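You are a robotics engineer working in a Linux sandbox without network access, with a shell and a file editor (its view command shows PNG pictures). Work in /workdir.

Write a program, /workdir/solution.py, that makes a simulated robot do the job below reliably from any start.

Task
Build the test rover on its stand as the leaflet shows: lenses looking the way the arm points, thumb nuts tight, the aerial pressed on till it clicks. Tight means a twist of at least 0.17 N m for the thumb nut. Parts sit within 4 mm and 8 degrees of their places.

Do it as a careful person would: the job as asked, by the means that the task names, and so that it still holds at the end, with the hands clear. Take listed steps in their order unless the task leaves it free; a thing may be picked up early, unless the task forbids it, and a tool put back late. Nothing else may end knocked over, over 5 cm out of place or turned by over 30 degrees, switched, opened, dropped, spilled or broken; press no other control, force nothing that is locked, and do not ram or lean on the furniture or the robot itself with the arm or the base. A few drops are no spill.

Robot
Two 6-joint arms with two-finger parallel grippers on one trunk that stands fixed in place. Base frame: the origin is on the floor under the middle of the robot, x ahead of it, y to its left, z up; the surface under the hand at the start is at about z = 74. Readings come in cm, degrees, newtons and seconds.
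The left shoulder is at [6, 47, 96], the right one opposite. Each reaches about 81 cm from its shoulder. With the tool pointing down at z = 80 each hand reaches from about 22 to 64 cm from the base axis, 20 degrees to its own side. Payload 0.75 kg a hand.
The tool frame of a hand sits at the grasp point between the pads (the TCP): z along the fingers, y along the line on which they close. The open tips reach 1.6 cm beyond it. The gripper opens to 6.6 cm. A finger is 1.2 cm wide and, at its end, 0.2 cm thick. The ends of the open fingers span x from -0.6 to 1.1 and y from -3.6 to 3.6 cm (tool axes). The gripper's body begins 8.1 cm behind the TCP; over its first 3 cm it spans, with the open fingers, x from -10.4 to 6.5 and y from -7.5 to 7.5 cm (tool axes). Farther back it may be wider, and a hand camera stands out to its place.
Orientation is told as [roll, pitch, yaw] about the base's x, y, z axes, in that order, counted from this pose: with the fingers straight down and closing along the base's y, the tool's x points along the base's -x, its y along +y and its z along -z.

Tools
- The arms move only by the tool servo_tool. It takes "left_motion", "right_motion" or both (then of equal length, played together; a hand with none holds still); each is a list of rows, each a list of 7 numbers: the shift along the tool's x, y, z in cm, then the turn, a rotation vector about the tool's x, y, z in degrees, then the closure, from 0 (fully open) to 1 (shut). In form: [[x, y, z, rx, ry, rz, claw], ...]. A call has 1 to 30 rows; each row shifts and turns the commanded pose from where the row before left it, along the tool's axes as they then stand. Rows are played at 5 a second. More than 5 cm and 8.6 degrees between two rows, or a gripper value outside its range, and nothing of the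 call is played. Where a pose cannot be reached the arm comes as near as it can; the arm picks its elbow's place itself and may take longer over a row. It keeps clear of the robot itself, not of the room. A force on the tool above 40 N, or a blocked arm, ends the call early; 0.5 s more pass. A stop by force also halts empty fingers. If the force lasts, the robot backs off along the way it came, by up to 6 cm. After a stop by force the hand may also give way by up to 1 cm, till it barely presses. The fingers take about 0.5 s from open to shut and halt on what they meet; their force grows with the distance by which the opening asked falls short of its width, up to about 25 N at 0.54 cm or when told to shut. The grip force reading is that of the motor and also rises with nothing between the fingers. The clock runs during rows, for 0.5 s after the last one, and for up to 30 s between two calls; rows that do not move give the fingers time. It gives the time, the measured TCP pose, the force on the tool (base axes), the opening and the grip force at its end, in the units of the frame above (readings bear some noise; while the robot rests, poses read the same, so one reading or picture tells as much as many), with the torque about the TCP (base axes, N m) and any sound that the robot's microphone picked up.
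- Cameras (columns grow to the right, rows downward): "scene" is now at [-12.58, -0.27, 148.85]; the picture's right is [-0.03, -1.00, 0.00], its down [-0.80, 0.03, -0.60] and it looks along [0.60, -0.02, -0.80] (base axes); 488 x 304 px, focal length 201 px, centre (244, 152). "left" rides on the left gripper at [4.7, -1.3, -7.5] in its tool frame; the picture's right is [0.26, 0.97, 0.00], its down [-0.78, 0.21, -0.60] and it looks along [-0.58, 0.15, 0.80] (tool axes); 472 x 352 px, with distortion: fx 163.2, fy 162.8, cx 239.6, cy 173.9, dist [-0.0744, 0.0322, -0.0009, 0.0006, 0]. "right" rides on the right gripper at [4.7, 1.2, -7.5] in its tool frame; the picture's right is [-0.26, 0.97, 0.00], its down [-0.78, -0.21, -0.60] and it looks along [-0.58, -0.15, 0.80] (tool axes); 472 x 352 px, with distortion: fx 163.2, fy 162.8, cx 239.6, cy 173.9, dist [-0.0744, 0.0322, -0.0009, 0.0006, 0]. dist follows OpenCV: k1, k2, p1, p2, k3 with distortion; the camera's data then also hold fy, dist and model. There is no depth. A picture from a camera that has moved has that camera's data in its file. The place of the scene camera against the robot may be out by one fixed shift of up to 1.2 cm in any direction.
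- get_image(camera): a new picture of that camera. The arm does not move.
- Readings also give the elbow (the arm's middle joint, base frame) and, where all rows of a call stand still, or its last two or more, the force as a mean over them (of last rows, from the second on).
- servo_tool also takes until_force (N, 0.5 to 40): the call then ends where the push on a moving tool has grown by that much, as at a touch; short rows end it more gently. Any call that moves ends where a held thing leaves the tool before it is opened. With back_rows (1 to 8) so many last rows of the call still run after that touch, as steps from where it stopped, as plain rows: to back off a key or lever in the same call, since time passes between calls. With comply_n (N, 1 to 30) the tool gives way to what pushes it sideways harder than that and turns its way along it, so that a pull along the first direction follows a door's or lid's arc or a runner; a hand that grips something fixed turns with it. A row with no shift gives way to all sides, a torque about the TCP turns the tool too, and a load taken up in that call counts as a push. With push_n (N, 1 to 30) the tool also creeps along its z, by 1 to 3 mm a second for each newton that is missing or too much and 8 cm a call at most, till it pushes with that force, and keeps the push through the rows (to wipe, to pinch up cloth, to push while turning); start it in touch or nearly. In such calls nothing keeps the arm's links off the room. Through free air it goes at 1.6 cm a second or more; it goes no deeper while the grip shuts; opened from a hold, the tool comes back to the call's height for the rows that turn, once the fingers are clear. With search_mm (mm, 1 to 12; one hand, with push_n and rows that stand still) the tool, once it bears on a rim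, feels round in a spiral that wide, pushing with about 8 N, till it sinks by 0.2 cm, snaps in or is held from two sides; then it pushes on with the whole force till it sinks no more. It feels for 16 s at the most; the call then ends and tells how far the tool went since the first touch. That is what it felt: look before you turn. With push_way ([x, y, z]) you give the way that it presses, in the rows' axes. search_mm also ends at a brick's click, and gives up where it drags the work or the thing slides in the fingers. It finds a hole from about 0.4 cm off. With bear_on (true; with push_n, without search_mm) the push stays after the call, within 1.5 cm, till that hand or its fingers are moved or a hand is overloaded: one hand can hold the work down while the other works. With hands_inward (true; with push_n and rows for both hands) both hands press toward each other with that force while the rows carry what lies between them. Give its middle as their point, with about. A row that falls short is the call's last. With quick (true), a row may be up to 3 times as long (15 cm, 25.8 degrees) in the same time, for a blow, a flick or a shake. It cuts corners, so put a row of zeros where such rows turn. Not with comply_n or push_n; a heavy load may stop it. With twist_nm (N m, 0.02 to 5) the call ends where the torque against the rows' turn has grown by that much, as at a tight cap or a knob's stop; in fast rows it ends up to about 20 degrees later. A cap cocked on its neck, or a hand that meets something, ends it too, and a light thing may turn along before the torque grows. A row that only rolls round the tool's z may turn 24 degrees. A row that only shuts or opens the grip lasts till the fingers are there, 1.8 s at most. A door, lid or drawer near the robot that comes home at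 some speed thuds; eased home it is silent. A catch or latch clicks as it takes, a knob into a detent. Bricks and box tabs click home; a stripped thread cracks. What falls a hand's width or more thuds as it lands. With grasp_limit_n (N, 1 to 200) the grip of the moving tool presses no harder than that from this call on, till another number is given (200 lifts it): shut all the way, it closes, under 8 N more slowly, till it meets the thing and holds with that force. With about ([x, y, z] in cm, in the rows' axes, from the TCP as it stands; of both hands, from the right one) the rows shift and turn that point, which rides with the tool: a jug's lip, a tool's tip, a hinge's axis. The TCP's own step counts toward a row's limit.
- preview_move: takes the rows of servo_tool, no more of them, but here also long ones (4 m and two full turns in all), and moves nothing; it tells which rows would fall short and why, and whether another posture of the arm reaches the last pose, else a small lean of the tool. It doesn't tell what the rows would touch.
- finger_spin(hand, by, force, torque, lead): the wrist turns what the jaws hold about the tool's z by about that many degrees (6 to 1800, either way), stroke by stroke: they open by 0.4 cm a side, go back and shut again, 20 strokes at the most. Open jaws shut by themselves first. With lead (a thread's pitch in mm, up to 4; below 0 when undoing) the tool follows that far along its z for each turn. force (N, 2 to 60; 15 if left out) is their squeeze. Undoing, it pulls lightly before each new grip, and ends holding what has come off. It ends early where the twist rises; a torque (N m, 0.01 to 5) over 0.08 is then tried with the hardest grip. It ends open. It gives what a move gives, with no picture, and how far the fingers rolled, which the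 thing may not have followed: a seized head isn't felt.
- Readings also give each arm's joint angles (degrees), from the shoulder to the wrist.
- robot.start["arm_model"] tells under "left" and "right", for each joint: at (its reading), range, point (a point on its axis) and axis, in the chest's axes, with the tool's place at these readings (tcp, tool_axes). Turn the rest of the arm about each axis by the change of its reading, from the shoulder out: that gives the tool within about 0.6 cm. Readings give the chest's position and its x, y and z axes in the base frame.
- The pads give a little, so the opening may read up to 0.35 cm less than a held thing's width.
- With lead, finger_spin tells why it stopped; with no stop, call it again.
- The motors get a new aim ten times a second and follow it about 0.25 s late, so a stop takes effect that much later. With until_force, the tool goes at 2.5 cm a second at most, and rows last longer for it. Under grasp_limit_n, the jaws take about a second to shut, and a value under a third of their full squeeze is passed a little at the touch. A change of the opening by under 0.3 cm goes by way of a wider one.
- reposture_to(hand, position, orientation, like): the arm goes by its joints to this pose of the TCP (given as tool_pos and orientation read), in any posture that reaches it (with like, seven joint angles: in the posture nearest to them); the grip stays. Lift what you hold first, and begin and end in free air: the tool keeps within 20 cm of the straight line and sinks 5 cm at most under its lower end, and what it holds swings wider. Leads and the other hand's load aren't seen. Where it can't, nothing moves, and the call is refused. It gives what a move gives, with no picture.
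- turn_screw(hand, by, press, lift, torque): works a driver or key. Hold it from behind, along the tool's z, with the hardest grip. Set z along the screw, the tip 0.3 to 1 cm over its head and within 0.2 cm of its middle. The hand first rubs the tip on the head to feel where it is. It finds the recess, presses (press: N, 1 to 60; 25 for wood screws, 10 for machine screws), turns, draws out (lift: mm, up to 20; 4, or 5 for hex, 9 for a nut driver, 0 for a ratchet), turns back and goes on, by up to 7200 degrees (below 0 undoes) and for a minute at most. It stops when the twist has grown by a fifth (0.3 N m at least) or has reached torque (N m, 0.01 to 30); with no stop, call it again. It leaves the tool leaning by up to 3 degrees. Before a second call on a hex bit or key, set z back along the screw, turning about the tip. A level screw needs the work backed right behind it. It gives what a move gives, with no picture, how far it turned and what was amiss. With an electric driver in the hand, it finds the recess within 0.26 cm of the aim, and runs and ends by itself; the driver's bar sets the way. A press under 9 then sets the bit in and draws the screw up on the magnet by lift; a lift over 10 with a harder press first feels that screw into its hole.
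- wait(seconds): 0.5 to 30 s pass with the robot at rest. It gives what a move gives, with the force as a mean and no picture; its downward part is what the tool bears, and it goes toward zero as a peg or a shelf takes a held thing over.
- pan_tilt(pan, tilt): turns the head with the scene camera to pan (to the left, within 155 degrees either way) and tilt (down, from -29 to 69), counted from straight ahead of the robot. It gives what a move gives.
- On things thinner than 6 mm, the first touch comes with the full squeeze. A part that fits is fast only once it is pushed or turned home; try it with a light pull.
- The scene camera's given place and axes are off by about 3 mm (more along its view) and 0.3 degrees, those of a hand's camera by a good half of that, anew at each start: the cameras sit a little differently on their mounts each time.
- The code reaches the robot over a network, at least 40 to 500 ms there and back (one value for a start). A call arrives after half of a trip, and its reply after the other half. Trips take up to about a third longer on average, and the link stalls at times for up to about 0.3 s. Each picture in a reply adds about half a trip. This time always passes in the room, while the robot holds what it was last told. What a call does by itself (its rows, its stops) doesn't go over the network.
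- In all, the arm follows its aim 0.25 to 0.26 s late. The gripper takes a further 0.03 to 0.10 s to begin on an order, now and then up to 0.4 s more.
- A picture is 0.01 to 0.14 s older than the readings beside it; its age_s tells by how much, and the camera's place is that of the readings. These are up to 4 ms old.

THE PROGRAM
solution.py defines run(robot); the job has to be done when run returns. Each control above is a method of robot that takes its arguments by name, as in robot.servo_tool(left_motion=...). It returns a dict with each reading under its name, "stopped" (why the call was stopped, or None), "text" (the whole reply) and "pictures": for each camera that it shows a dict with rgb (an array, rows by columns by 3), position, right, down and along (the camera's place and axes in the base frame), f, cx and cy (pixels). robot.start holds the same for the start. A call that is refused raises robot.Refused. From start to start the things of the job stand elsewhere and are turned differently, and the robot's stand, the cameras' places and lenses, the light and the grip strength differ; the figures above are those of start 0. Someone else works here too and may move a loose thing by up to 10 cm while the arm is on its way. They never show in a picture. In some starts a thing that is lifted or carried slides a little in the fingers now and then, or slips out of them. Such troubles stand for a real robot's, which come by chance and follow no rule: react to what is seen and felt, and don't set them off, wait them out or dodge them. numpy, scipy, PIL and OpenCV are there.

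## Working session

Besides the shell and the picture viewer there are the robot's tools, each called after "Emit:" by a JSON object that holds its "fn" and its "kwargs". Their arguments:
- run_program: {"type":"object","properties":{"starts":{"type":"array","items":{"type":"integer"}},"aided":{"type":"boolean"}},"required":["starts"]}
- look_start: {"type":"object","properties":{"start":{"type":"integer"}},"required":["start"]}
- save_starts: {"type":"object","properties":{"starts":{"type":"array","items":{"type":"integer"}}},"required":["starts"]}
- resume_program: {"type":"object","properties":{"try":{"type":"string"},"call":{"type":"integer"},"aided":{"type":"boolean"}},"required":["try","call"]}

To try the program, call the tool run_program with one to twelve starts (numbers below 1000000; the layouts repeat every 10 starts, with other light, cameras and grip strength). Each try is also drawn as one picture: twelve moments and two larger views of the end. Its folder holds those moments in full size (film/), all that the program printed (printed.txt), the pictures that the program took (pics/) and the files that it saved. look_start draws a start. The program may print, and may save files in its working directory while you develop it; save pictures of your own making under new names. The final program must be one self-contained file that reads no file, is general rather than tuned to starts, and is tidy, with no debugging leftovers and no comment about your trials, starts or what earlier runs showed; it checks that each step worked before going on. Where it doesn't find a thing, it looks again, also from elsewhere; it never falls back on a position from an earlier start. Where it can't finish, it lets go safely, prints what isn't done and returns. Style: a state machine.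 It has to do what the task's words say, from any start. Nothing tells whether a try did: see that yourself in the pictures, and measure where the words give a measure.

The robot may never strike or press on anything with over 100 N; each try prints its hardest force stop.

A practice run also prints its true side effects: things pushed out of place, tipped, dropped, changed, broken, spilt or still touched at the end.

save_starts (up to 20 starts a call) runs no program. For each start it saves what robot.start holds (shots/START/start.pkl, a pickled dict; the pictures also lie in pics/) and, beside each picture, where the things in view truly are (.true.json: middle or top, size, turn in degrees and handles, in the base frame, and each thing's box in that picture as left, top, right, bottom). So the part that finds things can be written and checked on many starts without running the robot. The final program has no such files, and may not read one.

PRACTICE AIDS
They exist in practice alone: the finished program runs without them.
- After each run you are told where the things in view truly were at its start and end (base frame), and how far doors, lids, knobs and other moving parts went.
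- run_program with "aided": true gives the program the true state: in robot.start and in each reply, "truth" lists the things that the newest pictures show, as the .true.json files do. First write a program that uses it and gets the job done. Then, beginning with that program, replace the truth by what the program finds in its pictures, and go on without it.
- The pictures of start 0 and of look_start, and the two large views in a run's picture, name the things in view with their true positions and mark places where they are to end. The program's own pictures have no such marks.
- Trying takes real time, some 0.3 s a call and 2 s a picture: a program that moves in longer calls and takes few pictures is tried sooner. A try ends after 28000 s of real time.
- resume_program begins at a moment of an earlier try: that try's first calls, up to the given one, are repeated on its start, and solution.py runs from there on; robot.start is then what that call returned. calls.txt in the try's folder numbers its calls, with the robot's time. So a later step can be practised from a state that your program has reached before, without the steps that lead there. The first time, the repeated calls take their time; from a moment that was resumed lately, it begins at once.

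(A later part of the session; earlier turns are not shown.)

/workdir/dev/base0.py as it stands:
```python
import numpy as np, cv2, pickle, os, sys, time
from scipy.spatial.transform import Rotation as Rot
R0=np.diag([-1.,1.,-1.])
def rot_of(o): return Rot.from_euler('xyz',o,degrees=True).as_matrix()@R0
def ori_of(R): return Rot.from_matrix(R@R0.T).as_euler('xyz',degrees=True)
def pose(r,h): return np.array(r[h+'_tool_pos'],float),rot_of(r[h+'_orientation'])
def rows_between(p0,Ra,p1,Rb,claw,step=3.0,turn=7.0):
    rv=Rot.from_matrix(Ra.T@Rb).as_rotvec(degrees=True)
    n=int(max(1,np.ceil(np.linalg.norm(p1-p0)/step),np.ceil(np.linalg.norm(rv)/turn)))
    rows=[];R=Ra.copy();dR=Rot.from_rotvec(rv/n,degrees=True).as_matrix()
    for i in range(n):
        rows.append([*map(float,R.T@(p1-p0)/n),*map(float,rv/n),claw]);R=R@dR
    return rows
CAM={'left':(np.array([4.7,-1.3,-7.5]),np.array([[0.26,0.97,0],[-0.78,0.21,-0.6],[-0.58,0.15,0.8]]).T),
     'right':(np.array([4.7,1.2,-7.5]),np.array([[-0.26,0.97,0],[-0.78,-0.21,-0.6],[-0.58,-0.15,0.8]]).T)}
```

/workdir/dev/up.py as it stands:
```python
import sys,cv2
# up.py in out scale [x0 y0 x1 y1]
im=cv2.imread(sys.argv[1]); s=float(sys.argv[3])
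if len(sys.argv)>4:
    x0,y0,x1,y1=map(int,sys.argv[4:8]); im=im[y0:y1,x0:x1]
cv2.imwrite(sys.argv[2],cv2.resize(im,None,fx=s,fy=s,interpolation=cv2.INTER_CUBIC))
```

```bash
cd /workdir; ls -R runs/003_start0 | head -40; cut -c1-700 runs/003_start0/printed.txt | grep -v "^left\|^chest"; cat runs/003_start0/calls.txt
```

```text
runs/003_start0:
calls.txt
film
film.png
pics
printed.txt
solution.py

runs/003_start0/film:
00_0s.png
01_0s.png
02_0s.png
03_0s.png
04_0s.png
05_0s.png
06_3s.png
07_3s.png
08_3s.png
09_3s.png
10_3s.png
11_3s.png

runs/003_start0/pics:
000_left.json
000_left.png
000_right.json
000_right.png
000_scene.json
000_scene.png
/workdir/runs/003_start0 ['.link', 'solution.py', 'printed.txt', 'pics'] True 2
['Refused', 'start']
dict_keys(['stopped', 'text', 'time', 'left_tool_pos', 'left_orientation', 'left_contact_force', 'left_moment', 'left_gripper_width', 'left_grasp_force', 'left_joint angles', 'left_elbow', 'right_tool_pos', 'right_orientation', 'right_contact_force', 'right_moment', 'right_gripper_width', 'right_grasp_force', 'right_joint angles', 'right_elbow', 'chest position', 'chest axes', 'head pan, tilt', 'truth', 'pictures', 'arm_model'])
[{'name': 'rover chassis', 'centre': [41.9, 15.0, 78.1], 'size': [21.4, 12.7, 6.3], 'yaw': -90.0, 'tilt': 0, 'foot_top_z': [75.0, 81.3]}, {'name': 'wheel leg', 'centre': [66.8, 22.6, 79.9], 'size': [6.0, 5.8, 9.7], 'yaw': -7.0, 'tilt': 41, 'foot_top_z': [74.3, 85.5]}, {'name': 'wheel leg', 'centre': [56.8, 15.7, 80.4], 'size': [6.0, 5.8, 9.7], 'yaw': -90.0, 'tilt': 0, 'foot_top_z': [75.5, 85.2]}, {'name': 'wheel leg', 'centre': [50.5, 5.3, 78.9], 'size': [6.0, 5.8, 9.7], 'yaw': -174.0, 'tilt': 61, 'foot_top_z': [73.9, 83.8]}, {'name': 'wheel leg', 'centre': [53.5, 33.0, 78.8], 'size': [6.0, 5.8, 9.7], 'yaw':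 -22.0, 'tilt': 0, 'foot_top_z': [74.0, 83.7]}, {'name': 'wheel leg', 'centre': [63.2
time: 1.0
right_tool_pos: [34.38, -23.84, 109.56]
right_orientation: [-0.7, 0.6, 0.1]
right_contact_force: [0.8, 2.1, 1.0]
right_mean force: [1.59, 1.91, 1.29]
right_moment: [-0.04, 0.06, 0.0]
right_gripper_width: 6.59
right_grasp_force: 0.0
right_joint angles: [39.3, 2.4, 0.0, 80.2, -0.1, 98.3, 39.2]
right_elbow: [11.61, -42.4, 125.68]
right joints allow a turn about the tool's z of: [130.0, -210.0]
head pan, tilt: [-1.8, 53.0]
dict_keys(['stopped', 'text', 'time', 'left_tool_pos', 'left_orientation', 'left_contact_force', 'left_mean force', 'left_moment', 'left_gripper_width', 'left_grasp_force', 'left_joint angles', 'left_elbow', 'right_tool_pos', 'right_orientation', 'right_contact_force', 'right_mean force', 'right_moment', 'right_gripper_width', 'right_grasp_force', 'right_joint angles', 'right_elbow', "right joints allow a turn about the tool's z of", 'chest position', 'chest axes', 'head pan, tilt', 'truth', 'pictures']) dict_keys([])
time: 2.6
right_tool_pos: [34.5, -23.72, 104.68]
right_orientation: [-0.6, 0.5, 0.1]
right_contact_force: [3.1, 2.6, 1.7]
right_moment: [-0.04, 0.0, -0.05]
right_gripper_width: 6.59
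right_grasp_force: 0.1
right_joint angles: [39.3, 2.2, 0.0, 90.0, -0.1, 88.6, 39.2]
right_elbow: [11.5, -42.49, 125.8]
right joints allow a turn about the tool's z of: [130.0, -210.0]
head pan, tilt: [-1.8, 53.0]
{'stopped': None, 'text': 'right hand would fall short: row 1 (row 1: the arm is stretched; short by 30.6 cm and 0.0 degrees; no clear posture reaches the last pose from here)', 'right hand would fall short': 'row 1 (row 1: the arm is stretched; short by 30.6 cm and 0.0 degrees; no clear posture reaches the last pose from here)', 'truth': [{'name': 'rover chassis', 'centre': [41.9, 15.0, 78.1], 'size': [21.4, 12.7, 6.3], 'yaw': -90.0, 'tilt': 0, 'foot_top_z': [75.0, 81.3]}, {'name': 'wheel leg', 'centre': [66.8, 22.6, 79.9], 'size': [6.0, 5.8, 9.7], 'yaw': -7.0, 'tilt': 41, 'foot_top_z': [74.3, 85.5]}, {'name': 'wheel leg', 'centre': [56.8, 15.7, 80.4], 'size': [6.0, 5.8, 9.7], 'yaw': -90.0,
1 1.0 s servo_tool
2 2.6 s servo_tool
3 2.8 s preview_move
```

```bash
cd /workdir; cat >> dev/base0.py <<'E'
class Bot:
    def __init__(s,robot):
        s.robot=robot; s.r=robot.start; s.claw={'left':0.,'right':0.}; s.n=0; s.log=[]
    def pose(s,h): return pose(s.r,h)
    def servo(s,h,rows,**k):
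        for i in range(0,len(rows),30):
            s.r=s.robot.servo_tool(**{h+'_motion':rows[i:i+30]},**k)
            if s.r['stopped']: print('STOP',s.r['stopped']); break
        return s.r
    def go(s,h,p,R=None,**k):
        p0,Ra=s.pose(h); R=Ra if R is None else R; p=np.array(p,float)
        s.servo(h,rows_between(p0,Ra,p,R,s.claw[h]),**k)
        p1,R1=s.pose(h)
        print(h,'go',p.round(1),ori_of(R).round(0),'err',(p1-p).round(2),Rot.from_matrix(R1@R.T).as_rotvec(degrees=True).round(1),'F',s.r[h+'_contact_force'],s.r[h+'_joint angles'])
    def snap(s,c,tag=''):
        r=s.robot.get_image(camera=c); s.n+=1
        pickle.dump({'pic':r['pictures'][c],'r':{k:v for k,v in s.r.items() if k!='pictures'},'truth':r.get('truth'),'cam':c},open(f'v{s.n:03d}_{c}{tag}.pkl','wb'))
        cv2.imwrite(f'v{s.n:03d}_{c}{tag}.png',r['pictures'][c]['rgb'][:,:,::-1])
        return r
    def look(s,h,eye,at,down=None):
        eye=np.array(eye,float); a=np.array(at,float)-eye; a/=np.linalg.norm(a)
        d=np.array([0,0,1.]) if down is None else np.array(down,float)
        d=d-a*(d@a); d/=np.linalg.norm(d)
        Rc=np.array([np.cross(d,a),d,a]).T
        U,_,V=np.linalg.svd(CAM[h][1]); R=Rc@(U@V).T
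        s.go(h,eye-R@CAM[h][0],R); return s.snap(h)
E
cat > solution.py <<'E'
import sys; sys.path.insert(0,'/workdir/dev')
from base0 import *
def run(robot):
    b=Bot(robot)
    t=time.time()
    b.go('left',[35,30,105],rot_of([0,0,0]))
    b.go('right',[50,-40,105],rot_of([0,0,0]))
    r=b.snap('right'); print(r['text'][:1000], r.keys())
    b.look('right',[52,-42,103],[78,-42,88])
    b.go('right',[30,-50,112],rot_of([0,0,0]))
    b.go('left',[25,45,110],rot_of([0,0,0]))
    b.snap('scene')
    print(time.time()-t)
    print(' '*1500)
E
```

```text
(no output)
```

Emit:
{"fn": "run_program", "kwargs": {"starts": [0]}}

```text
start 0: the program ran to its end; ended at 12 s after 8 calls; force stops 0; side effects: none; picture: runs/004_start0/film.png
truly, at the start (base frame, cm): rover chassis middle [41.9, 15.0, 78.1], turned -90.0 degrees; wheel leg middle [66.8, 22.6, 79.9], turned -7.0 degrees; wheel leg middle [56.8, 15.7, 80.4], turned -90.0 degrees; wheel leg middle [50.5, 5.3, 78.9], turned -174.0 degrees; wheel leg middle [53.5, 33.0, 78.8], turned -22.0 degrees; wheel leg middle [63.2, 15.7, 80.4], turned 90.0 degrees; wheel leg middle [63.2, 7.7, 80.4], turned 90.0 degrees; rover battery middle [44.5, -26.9, 76.5], turned -56.0 degrees; rover computer middle [38.3, -52.0, 76.5], turned 82.0 degrees; rover deck middle [60.5, -50.3, 76.3], turned -90.0 degrees; solar wing middle [47.3, -40.8, 76.7], turned -90.0 degrees; solar wing middle [47.3, -55.3, 76.7], turned -90.0 degrees; camera mast middle [39.0, -0.3, 80.8], turned -90.0 degrees; camera head middle [34.1, -10.0, 76.7], turned 167.0 degrees; dish aerial middle [32.3, -20.4, 76.3], turned -112.0 degrees; coring arm middle [35.8, -32.2, 75.9], turned 116.0 degrees
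truly, at the end (base frame, cm): rover chassis middle [41.9, 15.0, 78.1], turned -90.0 degrees; wheel leg middle [66.8, 22.6, 79.9], turned -7.0 degrees; wheel leg middle [56.8, 15.7, 80.4], turned -90.0 degrees; wheel leg middle [50.5, 5.3, 78.9], turned -174.0 degrees; wheel leg middle [53.5, 33.0, 78.8], turned -22.0 degrees; wheel leg middle [63.2, 15.7, 80.4], turned 90.0 degrees; wheel leg middle [63.2, 7.7, 80.4], turned 90.0 degrees; rover battery middle [44.5, -26.9, 76.5], turned -56.0 degrees; rover computer middle [38.3, -52.0, 76.5], turned 82.0 degrees; rover deck middle [60.5, -50.3, 76.3], turned -90.0 degrees; solar wing middle [47.3, -40.8, 76.7], turned -90.0 degrees; solar wing middle [47.3, -55.3, 76.7], turned -90.0 degrees; camera mast middle [39.0, -0.3, 80.8], turned -90.0 degrees; camera head middle [34.1, -10.0, 76.7], turned 167.0 degrees; dish aerial middle [32.3, -20.4, 76.3], turned -112.0 degrees; coring arm middle [35.8, -32.2, 75.9], turned 116.0 degrees
left go [ 35.  30. 105.] [0. 0. 0.] err [ 0.15 -0.09 -0.07] [-0.4  0.2  0. ] F [3.0, -3.7, 1.7] [30.2, -4.0, 0.0, 96.8, 0.4, 87.2, 30.1]
right go [ 50. -40. 105.] [0. 0. 0.] err [-0.52  0.16 -0.05] [ 0.2  0.8 -0.2] F [-7.9, -0.4, -2.9] [9.2, 16.8, 0.0, 69.4, 0.3, 94.5, 9.4]
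taken dict_keys(['stopped', 'text', 'taken', 'pictures'])
right go [ 59.4 -42.   98. ] [ -6. -22.  16.] err [0.74 0.37 0.56] [ 0.5 -0.5 -0.1] F [1.2, 1.2, 2.2] [6.6, 22.0, 0.0, 77.1, -2.9, 57.2, -7.1]
right go [ 30. -50. 112.] [0. 0. 0.] err [ 0.   -0.53 -0.43] [ 0.  -0.3  0.4] F [4.7, 0.5, 3.3] [-8.4, -21.3, 0.0, 100.8, 0.0, 100.2, -8.8]
left go [ 25.  45. 110.] [0. 0. 0.] err [-0.18 -0.02  0.29] [-0.7 -0.4  0.3] F [1.9, -0.7, 2.3] [5.5, -31.7, 0.0, 110.9, 0.6, 100.3, 5.9]
11.022388935089111
```

```bash
cd /workdir; python3 dev/up.py runs/004_start0/v002_right.png tmp/a.png 3; python3 -c "
import cv2
cv2.imwrite('tmp/a.png',cv2.imread('tmp/a.png')[::-1,::-1])"
```

```text
(no output)
```

View /workdir/tmp/a.png

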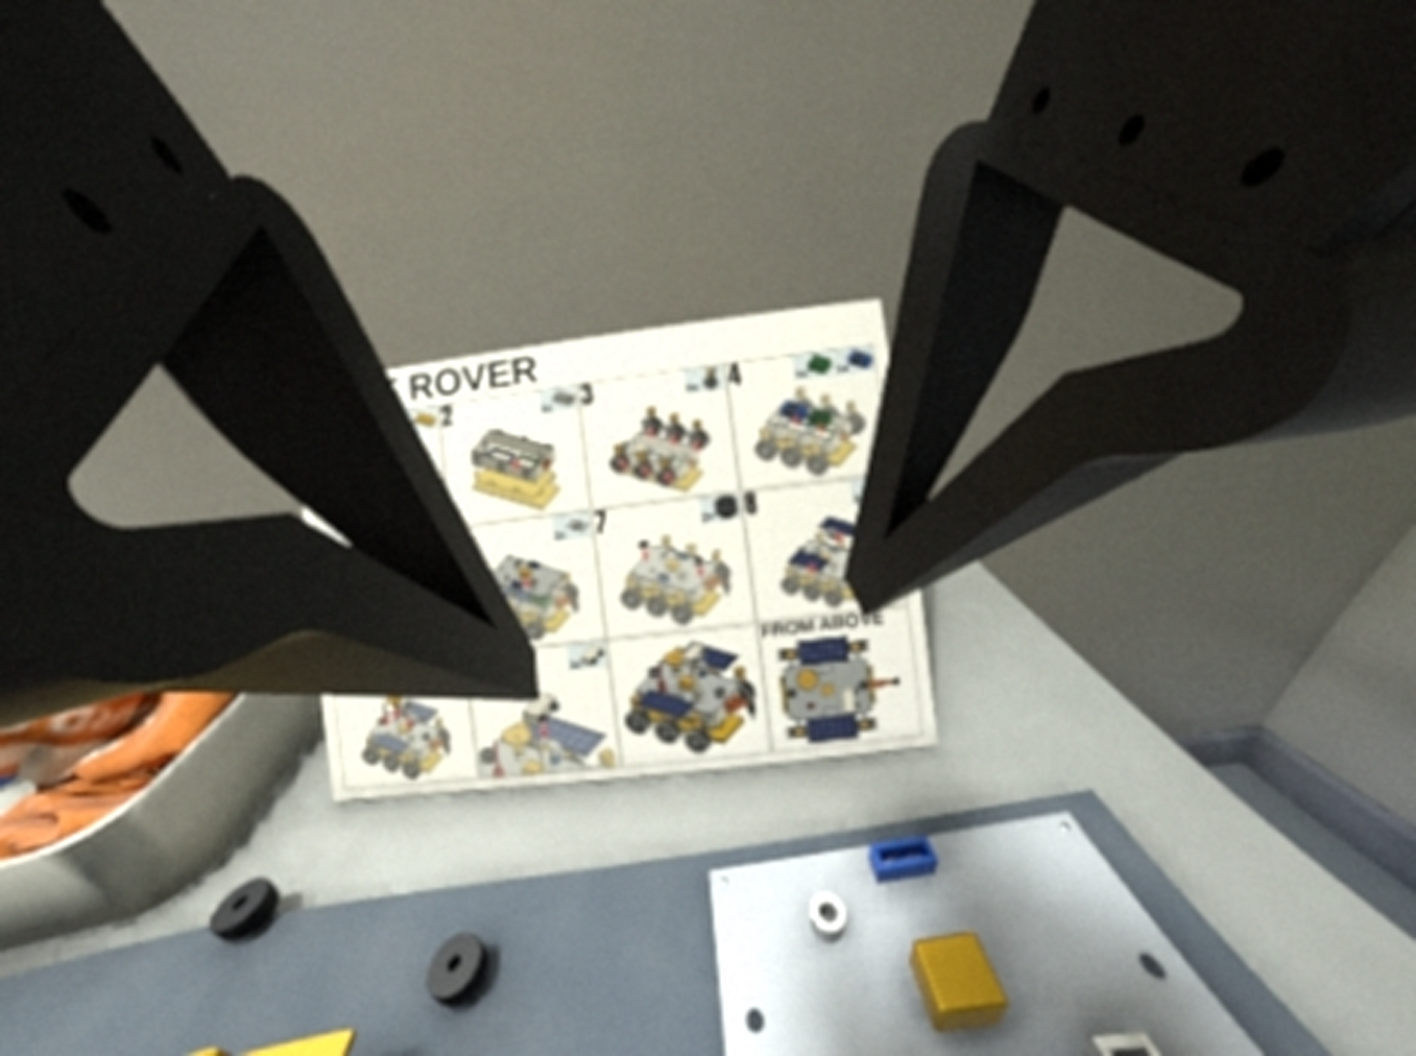

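```bash
cd /workdir; cat > dev/geo.py <<'E'
import numpy as np, cv2, pickle, json
def load(f): return pickle.load(open(f,'rb'))
def K(p): return np.array([[p['f'],0,p['cx']],[0,p.get('fy',p['f']),p['cy']],[0,0,1.]])
def D(p): return np.array(p.get('dist',[0,0,0,0,0]),float)
def Rc(p): return np.array([p['right'],p['down'],p['along']],float).T
def ray(p,uv):
    n=cv2.undistortPointsIter(np.array(uv,float).reshape(-1,1,2),K(p),D(p),None,None,(3,50,1e-8)).reshape(-1,2)
    d=np.c_[n,np.ones(len(n))]@Rc(p).T
    return d/np.linalg.norm(d,axis=1)[:,None]
def onz(p,uv,z):
    d=ray(p,uv); o=np.array(p['position']); return o+d*((z-o[2])/d[:,2])[:,None]
def proj(p,X):
    X=(np.array(X,float).reshape(-1,3)-p['position'])@Rc(p)
    return cv2.projectPoints(X,np.zeros(3),np.zeros(3),K(p),D(p))[0].reshape(-1,2)
def tri(ps,uvs):
    A=np.zeros((3,3));b=np.zeros(3)
    for p,uv in zip(ps,uvs):
        d=ray(p,uv)[0];M=np.eye(3)-np.outer(d,d);A+=M;b+=M@p['position']
    return np.linalg.solve(A,b)
E
python3 - <<'E'
import sys; sys.path.insert(0,'/workdir/dev')
from geo import *
a=load('/workdir/runs/004_start0/v002_right.pkl')['pic']; s=load('/workdir/shots/0/start.pkl')['pictures']['right']
f=lambda u,v:((1416-u)/3,(1056-v)/3)
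for A,B in [((880,300),(186,325)),((935,745),(183,228)),((335,800),(298,205))]:
    print(tri([a,s],[f(*A),B]))
E
```

```text
[ 96.8176361  -58.25539029 103.07158964]
[ 63.39137115 -49.08089921  89.71957816]
[ 72.99968401 -16.03464124  75.85438363]
```

```bash
cd /workdir; python3 dev/up.py runs/004_start0/v003_scene.png tmp/a.png 6 150 35 400 200
python3 - <<'E'
import sys; sys.path.insert(0,'/workdir/dev')
from geo import *
a=load('/workdir/runs/004_start0/v003_scene.pkl')['pic']
f=lambda u,v:(150+(u+.5)/6-.5,35+(v+.5)/6-.5)
print(onz(a,[f(693,425),f(1150,432)],74))
for z in (90,93,96,99): print(onz(a,[f(708,58),f(1230,62)],z))
E
```

```text
[[ 76.22341404 -14.98995594  74.        ]
 [ 73.87077763 -57.60316382  74.        ]]
[[113.92360869 -18.76770185  90.        ]
 [111.37662006 -71.79903593  90.        ]]
[[107.4748266  -17.82423361  93.        ]
 [105.05767596 -68.15218618  93.        ]]
[[101.02604451 -16.88076538  96.        ]
 [ 98.73873186 -64.50533643  96.        ]]
[[ 94.57726242 -15.93729715  99.        ]
 [ 92.41978777 -60.85848668  99.        ]]
```

View /workdir/tmp/a.png

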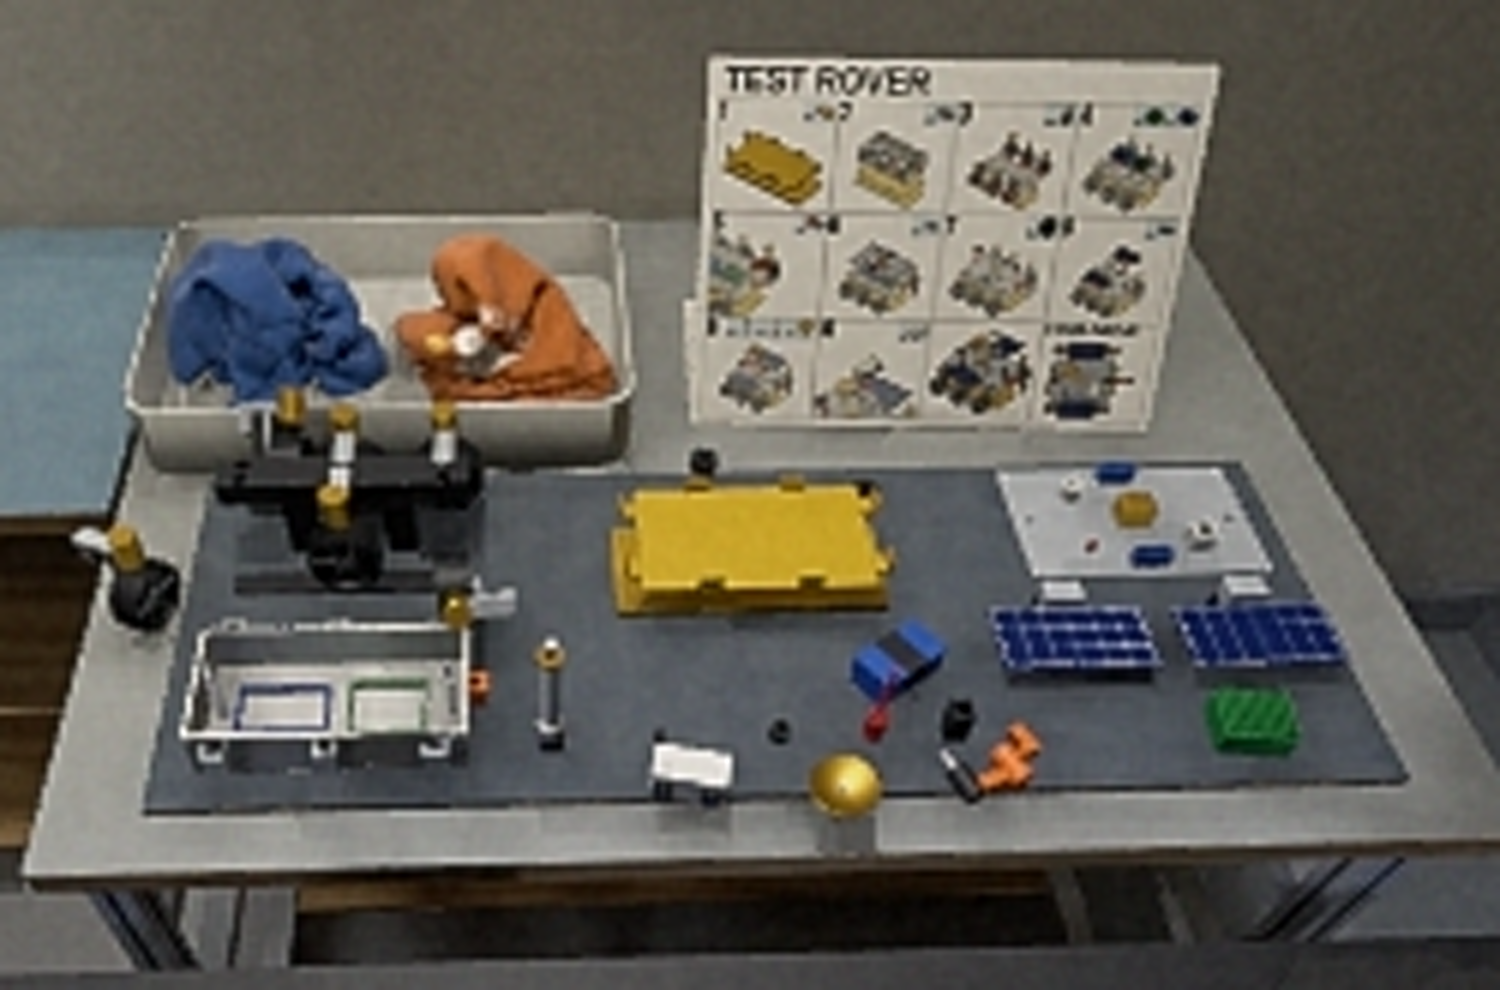

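```bash
cd /workdir; cat > solution.py <<'E'
import sys; sys.path.insert(0,'/workdir/dev')
from base0 import *
def run(robot):
    b=Bot(robot)
    b.go('right',[50,-40,105],rot_of([0,0,0]))
    n=np.array([-0.89,0,0.46]); up=np.array([0.46,0,0.89])
    for j,v in enumerate([23,14,5.5]):
        ys=[-21,-31,-41.5,-52]
        for y in (ys if j%2==0 else ys[::-1]):
            c=np.array([75+(y+36)*0.055,y,74])+up*v
            b.look('right',c+n*14,c+up*2)
    b.go('right',[50,-40,105],rot_of([0,0,0]))
    print(' '*1500)
E
```

```text
(no output)
```

Emit:
{"fn": "run_program", "kwargs": {"starts": [0]}}

```text
start 0: the program ran to its end; ended at 23 s after 26 calls; force stops 0; side effects: none; picture: runs/005_start0/film.png
truly, at the start (base frame, cm): rover chassis middle [41.9, 15.0, 78.1], turned -90.0 degrees; wheel leg middle [66.8, 22.6, 79.9], turned -7.0 degrees; wheel leg middle [56.8, 15.7, 80.4], turned -90.0 degrees; wheel leg middle [50.5, 5.3, 78.9], turned -174.0 degrees; wheel leg middle [53.5, 33.0, 78.8], turned -22.0 degrees; wheel leg middle [63.2, 15.7, 80.4], turned 90.0 degrees; wheel leg middle [63.2, 7.7, 80.4], turned 90.0 degrees; rover battery middle [44.5, -26.9, 76.5], turned -56.0 degrees; rover computer middle [38.3, -52.0, 76.5], turned 82.0 degrees; rover deck middle [60.5, -50.3, 76.3], turned -90.0 degrees; solar wing middle [47.3, -40.8, 76.7], turned -90.0 degrees; solar wing middle [47.3, -55.3, 76.7], turned -90.0 degrees; camera mast middle [39.0, -0.3, 80.8], turned -90.0 degrees; camera head middle [34.1, -10.0, 76.7], turned 167.0 degrees; dish aerial middle [32.3, -20.4, 76.3], turned -112.0 degrees; coring arm middle [35.8, -32.2, 75.9], turned 116.0 degrees
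truly, at the end (base frame, cm): rover chassis middle [41.9, 15.0, 78.1], turned -90.0 degrees; wheel leg middle [66.8, 22.6, 79.9], turned -7.0 degrees; wheel leg middle [56.8, 15.7, 80.4], turned -90.0 degrees; wheel leg middle [50.5, 5.3, 78.9], turned -174.0 degrees; wheel leg middle [53.5, 33.0, 78.8], turned -22.0 degrees; wheel leg middle [63.2, 15.7, 80.4], turned 90.0 degrees; wheel leg middle [63.2, 7.7, 80.4], turned 90.0 degrees; rover battery middle [44.5, -26.9, 76.5], turned -56.0 degrees; rover computer middle [38.3, -52.0, 76.5], turned 82.0 degrees; rover deck middle [60.5, -50.3, 76.3], turned -90.0 degrees; solar wing middle [47.3, -40.8, 76.7], turned -90.0 degrees; solar wing middle [47.3, -55.3, 76.7], turned -90.0 degrees; camera mast middle [39.0, -0.3, 80.8], turned -90.0 degrees; camera head middle [34.1, -10.0, 76.7], turned 167.0 degrees; dish aerial middle [32.3, -20.4, 76.3], turned -112.0 degrees; coring arm middle [35.8, -32.2, 75.9], turned 116.0 degrees
. -33.  18.] err [ -0.89 -10.1   -0.06] [-0.1  0.1  0.3] F [-5.5, -1.3, 2.2] [5.7, 67.5, 0.0, 14.9, -3.7, 63.8, -8.9]
right go [ 78.  -21.   89.4] [-10. -33.  18.] err [ -1.55 -18.87  -0.11] [-0.1  0.1  0.4] F [-3.7, -0.4, 0.7] [6.9, 68.2, 0.0, 13.6, -4.3, 64.5, -7.8]
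right go [ 74.1 -21.   81.8] [-10. -33.  18.] err [ 0.69 -9.    1.77] [-0.5  0.9  0.2] F [6.6, 3.0, -3.4] [16.5, 72.6, 0.0, 15.5, -10.8, 60.5, 3.9]
right go [ 73.6 -31.   81.8] [-10. -33.  18.] err [0.1  0.36 0.7 ] [ 0.2 -0.7  0.3] F [13.5, 4.2, -2.4] [16.2, 61.5, 0.0, 40.3, -12.7, 45.2, 7.3]
right go [ 73.  -41.5  81.8] [-10. -33.  18.] err [-0.09 -0.27 -0.29] [ 0.3  0.4 -0.5] F [11.2, 0.0, -4.4] [5.4, 54.6, 0.0, 55.6, -5.2, 36.3, -5.7]
right go [ 72.4 -52.   81.8] [-10. -33.  18.] err [-0.19 -0.06 -0.35] [ 0.4  0.5 -0.1] F [-2.3, -0.1, -1.5] [-5.2, 53.1, 0.0, 58.7, 5.2, 34.9, -23.4]
right go [ 50. -40. 105.] [0. 0. 0.] err [-0.27 -0.31 -0.1 ] [-0.6 -0.8  0.3] F [0.1, -0.7, -2.5] [9.0, 16.1, 0.0, 70.7, -0.7, 92.5, 8.6]
```

Emit:
{"fn": "save_starts", "kwargs": {"starts": [10,11,12,13,14,15,16,17,18,19,1020,54321]}}

```text
shots/10: start.pkl, pics/000_scene.true.json, pics/000_right.true.json, pics/000_left.true.json
shots/11: start.pkl, pics/000_scene.true.json, pics/000_right.true.json, pics/000_left.true.json
shots/12: start.pkl, pics/000_scene.true.json, pics/000_right.true.json, pics/000_left.true.json
shots/13: start.pkl, pics/000_scene.true.json, pics/000_right.true.json, pics/000_left.true.json
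shots/14: start.pkl, pics/000_scene.true.json, pics/000_right.true.json, pics/000_left.true.json
shots/15: start.pkl, pics/000_scene.true.json, pics/000_right.true.json, pics/000_left.true.json
shots/16: start.pkl, pics/000_scene.true.json, pics/000_right.true.json, pics/000_left.true.json
shots/17: start.pkl, pics/000_scene.true.json, pics/000_right.true.json, pics/000_left.true.json
shots/18: start.pkl, pics/000_scene.true.json, pics/000_right.true.json, pics/000_left.true.json
shots/19: start.pkl, pics/000_scene.true.json, pics/000_right.true.json, pics/000_left.true.json
shots/1020: start.pkl, pics/000_scene.true.json, pics/000_right.true.json, pics/000_left.true.json
shots/54321: start.pkl, pics/000_scene.true.json, pics/000_right.true.json, pics/000_left.true.json
```

```bash
cd /workdir; head -9 runs/005_start0/printed.txt; python3 - <<'E'
import cv2,numpy as np,json
ims=[cv2.resize(cv2.imread(f'runs/005_start0/v{i:03d}_right.png')[::-1,::-1][70:330,90:380],None,fx=1.7,fy=1.7,interpolation=cv2.INTER_CUBIC) for i in range(1,13)]
cv2.imwrite('tmp/a.png',np.vstack([np.hstack(ims[i:i+4]) for i in range(0,12,4)]))
for s in (0,10,1020,1,11,54321):
    d=json.load(open(f'/workdir/shots/{s}/pics/000_scene.true.json'))
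    print(s,'; '.join(f"{t['name'].split()[-1]} {t['centre']} {t['yaw']:.0f} {t['tilt']}" for t in d['things'][:4]+d['things'][-2:]))
E
```

```text
right go [ 50. -40. 105.] [0. 0. 0.] err [-0.25  0.14 -0.04] [ 0.4  0.7 -0.4] F [-8.9, -0.6, -4.0] [9.1, 17.4, 0.0, 68.7, 0.5, 94.6, 9.4]
right go [ 82.2 -21.   97.4] [-10. -33.  18.] err [-18.57 -11.16   3.83] [ 2.5 20.8 -8.6] F [-2.9, -1.9, -1.7] [16.1, 51.8, 0.0, 17.0, -4.8, 98.9, 8.7]
right go [ 81.6 -31.   97.4] [-10. -33.  18.] err [-17.67  -1.07   4.14] [ 2.9 19.7 -8.4] F [0.9, 0.3, 0.6] [16.1, 53.0, 0.0, 14.3, -4.9, 99.3, 8.7]
right go [ 81.  -41.5  97.4] [-10. -33.  18.] err [-16.56   9.34   3.61] [ 2.8 19.  -7.6] F [-4.7, -0.4, -0.7] [15.9, 52.9, 0.0, 15.6, -4.9, 97.3, 7.9]
right go [ 80.5 -52.   97.4] [-10. -33.  18.] err [-14.34  17.     3.28] [ 2.3 17.  -7.1] F [-4.3, -0.9, 0.9] [12.9, 54.2, 0.0, 14.1, -4.8, 95.3, 4.3]
right go [ 76.3 -52.   89.4] [-10. -33.  18.] err [0.46 0.46 0.19] [ 0.5 -0.3 -0. ] F [-6.2, 1.1, 1.0] [-4.4, 67.2, 0.0, 15.3, 3.0, 63.4, -19.7]
right go [ 76.9 -41.5  89.4] [-10. -33.  18.] err [-0.3  -0.11 -0.76] [-0.1  0.6  0.5] F [-3.2, 0.0, -1.6] [5.2, 67.4, 0.0, 16.3, -3.1, 63.0, -9.8]
right go [ 77.5 -31.   89.4] [-10. -33.  18.] err [ -0.89 -10.1   -0.06] [-0.1  0.1  0.3] F [-5.5, -1.3, 2.2] [5.7, 67.5, 0.0, 14.9, -3.7, 63.8, -8.9]
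right go [ 78.  -21.   89.4] [-10. -33.  18.] err [ -1.55 -18.87  -0.11] [-0.1  0.1  0.4] F [-3.7, -0.4, 0.7] [6.9, 68.2, 0.0, 13.6, -4.3, 64.5, -7.8]
0 chassis [41.9, 15.0, 78.1] -90 0; leg [66.8, 22.6, 79.9] -7 41; leg [56.8, 15.7, 80.4] -90 0; leg [50.5, 5.3, 78.9] -174 61; aerial [32.3, -20.4, 76.3] -112 0; arm [35.8, -32.2, 75.9] 116 90
10 chassis [41.9, 15.0, 78.1] -90 0; leg [66.8, 22.6, 79.9] -7 41; leg [56.8, 15.7, 80.4] -90 0; leg [50.5, 5.3, 78.9] -174 61; aerial [32.3, -20.4, 76.3] -112 0; arm [35.8, -32.2, 75.9] 116 90
1020 chassis [41.9, 15.0, 78.1] -90 0; leg [66.8, 22.5, 79.9] -7 41; leg [56.8, 15.7, 80.4] -90 0; leg [50.5, 5.3, 78.9] -174 61; aerial [32.3, -20.4, 76.3] -112 0; arm [35.8, -32.2, 75.9] 116 90
1 chassis [42.0, 35.0, 78.1] -90 0; leg [56.8, 43.7, 80.4] -90 0; leg [56.8, 35.7, 80.4] -90 0; leg [58.4, 19.6, 79.8] -154 0; aerial [43.7, -1.5, 77.3] -88 0; arm [32.4, 15.9, 75.0] 61 91
11 chassis [42.0, 35.0, 78.1] -90 0; leg [56.8, 43.7, 80.4] -90 0; leg [56.8, 35.7, 80.4] -90 0; leg [58.4, 19.6, 79.8] -154 0; aerial [43.7, -1.5, 77.3] -88 0; arm [32.4, 15.9, 75.0] 61 91
54321 chassis [42.0, 35.0, 78.1] -90 0; leg [56.8, 43.7, 80.4] -90 0; leg [56.8, 35.7, 80.4] -90 0; leg [58.4, 19.6, 79.8] -154 0; aerial [43.7, -1.5, 77.3] -88 0; arm [32.4, 15.9, 75.0] 61 91
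```

View /workdir/tmp/a.png

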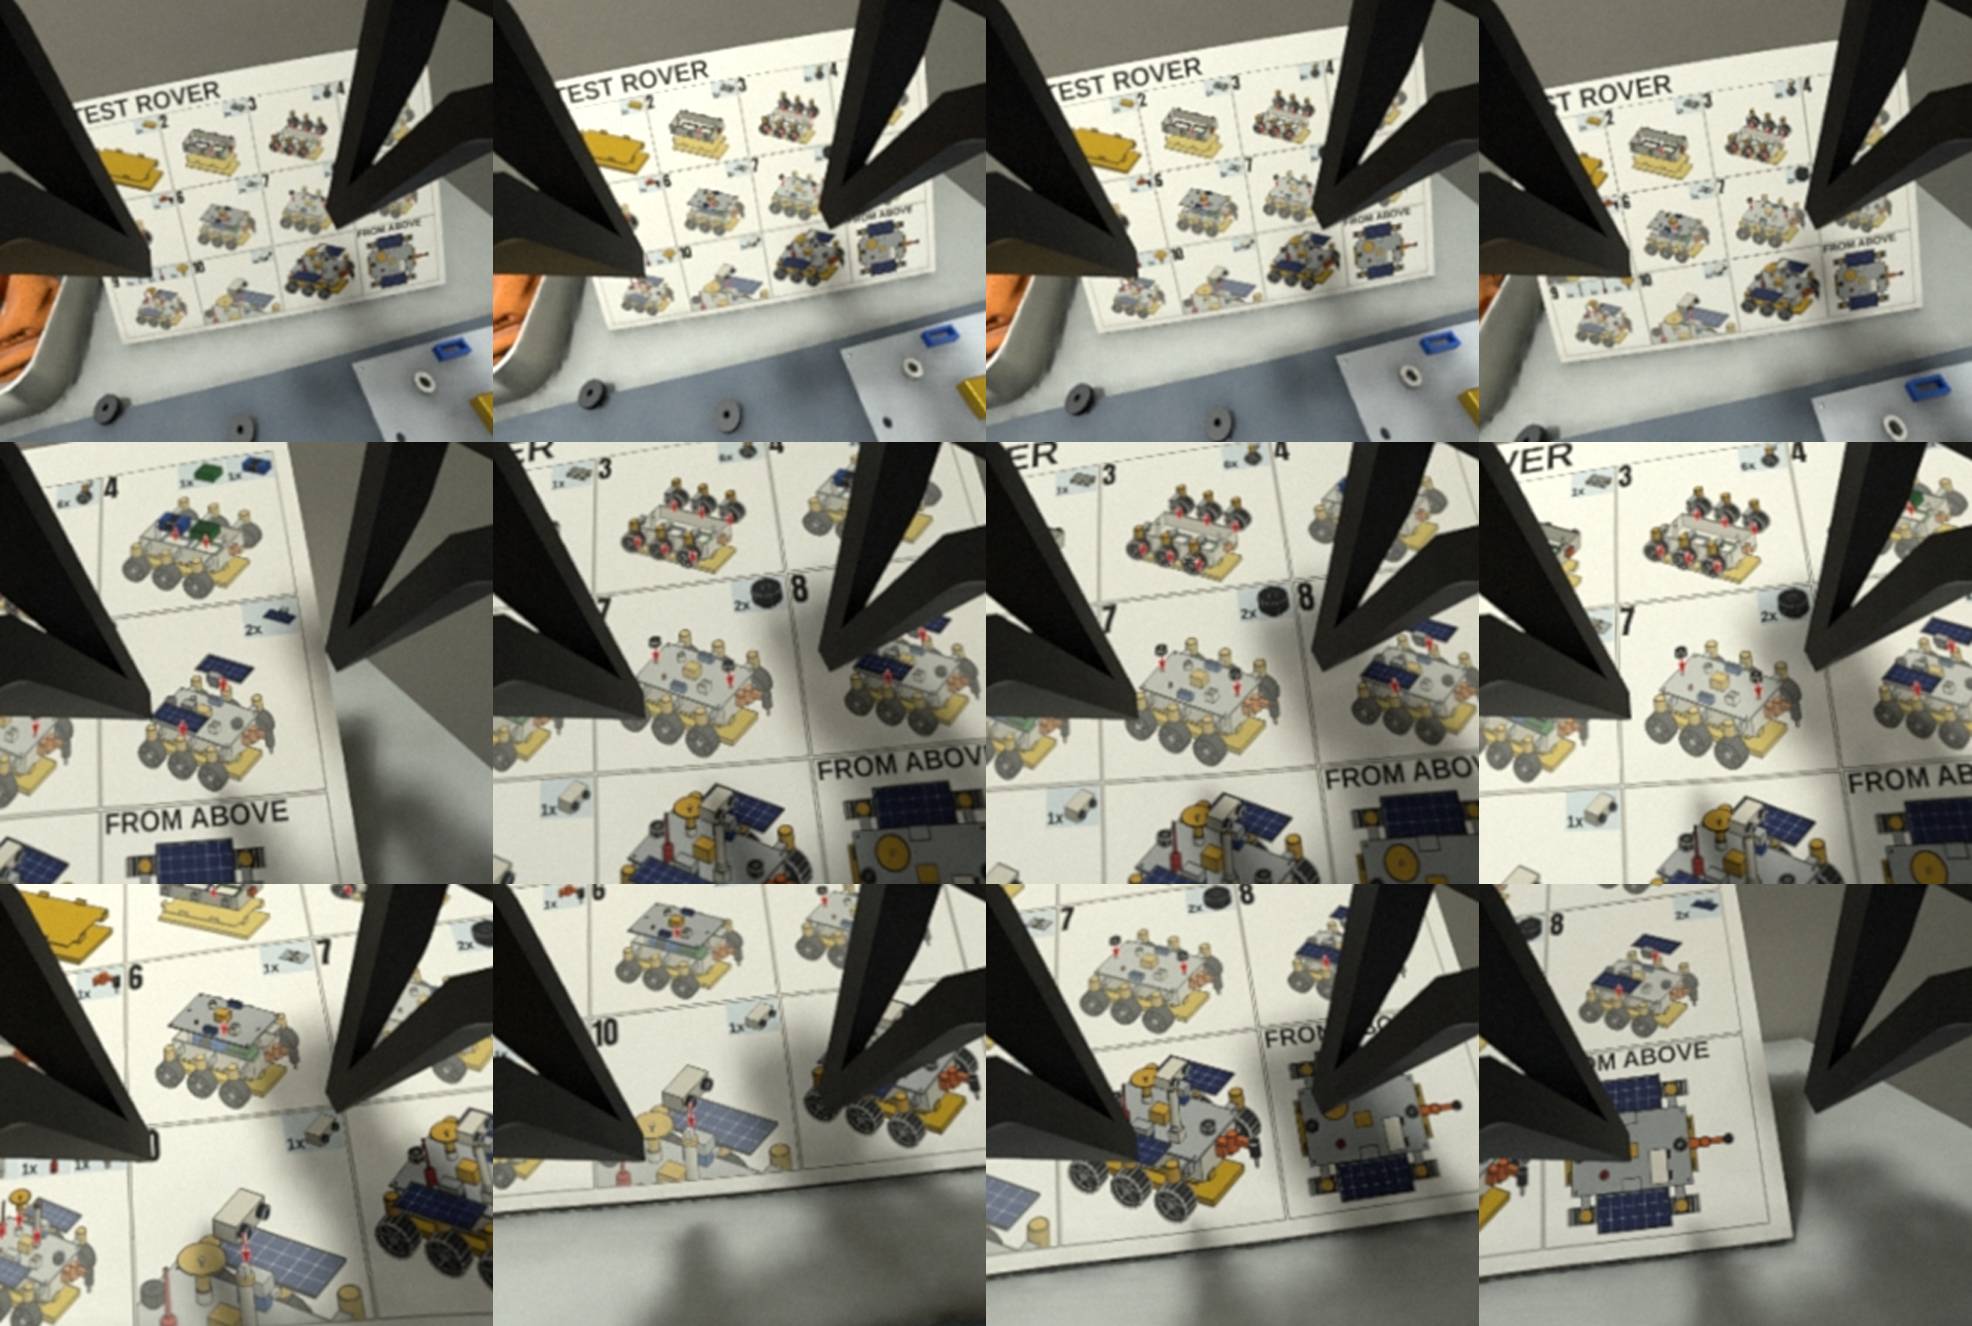

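```bash
cd /workdir; python3 - <<'E'
import cv2,numpy as np,json,glob
print(cv2.imread('runs/005_start0/film.png').shape,[cv2.imread(f).shape for f in sorted(glob.glob('runs/005_start0/film/*'))][:2])
g=lambda i,x0,y0:cv2.resize(cv2.imread(f'runs/005_start0/v{i:03d}_right.png')[::-1,::-1][y0:y0+130,x0:x0+140],None,fx=4.5,fy=4.5,interpolation=cv2.INTER_CUBIC)
cv2.imwrite('tmp/a.png',np.hstack([g(9,25,220),g(11,120,155),g(12,120,165)]))
E
ls -la --time-style=full-iso runs/005_start0 | awk '{print $7,$9}' | grep -v pkl
```

```text
(1000, 1280, 3) [(400, 640, 3), (400, 640, 3)]
 
01:57:24.490151487 .
01:56:57.622152693 ..
00:00:00.000000000 calls.txt
01:57:24.478151487 film
00:00:00.000000000 film.png
01:57:16.913402084 pics
01:57:18.898151738 printed.txt
01:56:57.631239563 solution.py
01:57:02.242152486 v001_right.png
01:57:03.466152431 v002_right.png
01:57:04.610152379 v003_right.png
01:57:05.882152322 v004_right.png
01:57:07.918152231 v005_right.png
01:57:09.374152165 v006_right.png
01:57:10.378152120 v007_right.png
01:57:11.414152074 v008_right.png
01:57:12.954152005 v009_right.png
01:57:14.066151955 v010_right.png
01:57:15.602151886 v011_right.png
01:57:16.958151825 v012_right.png
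```

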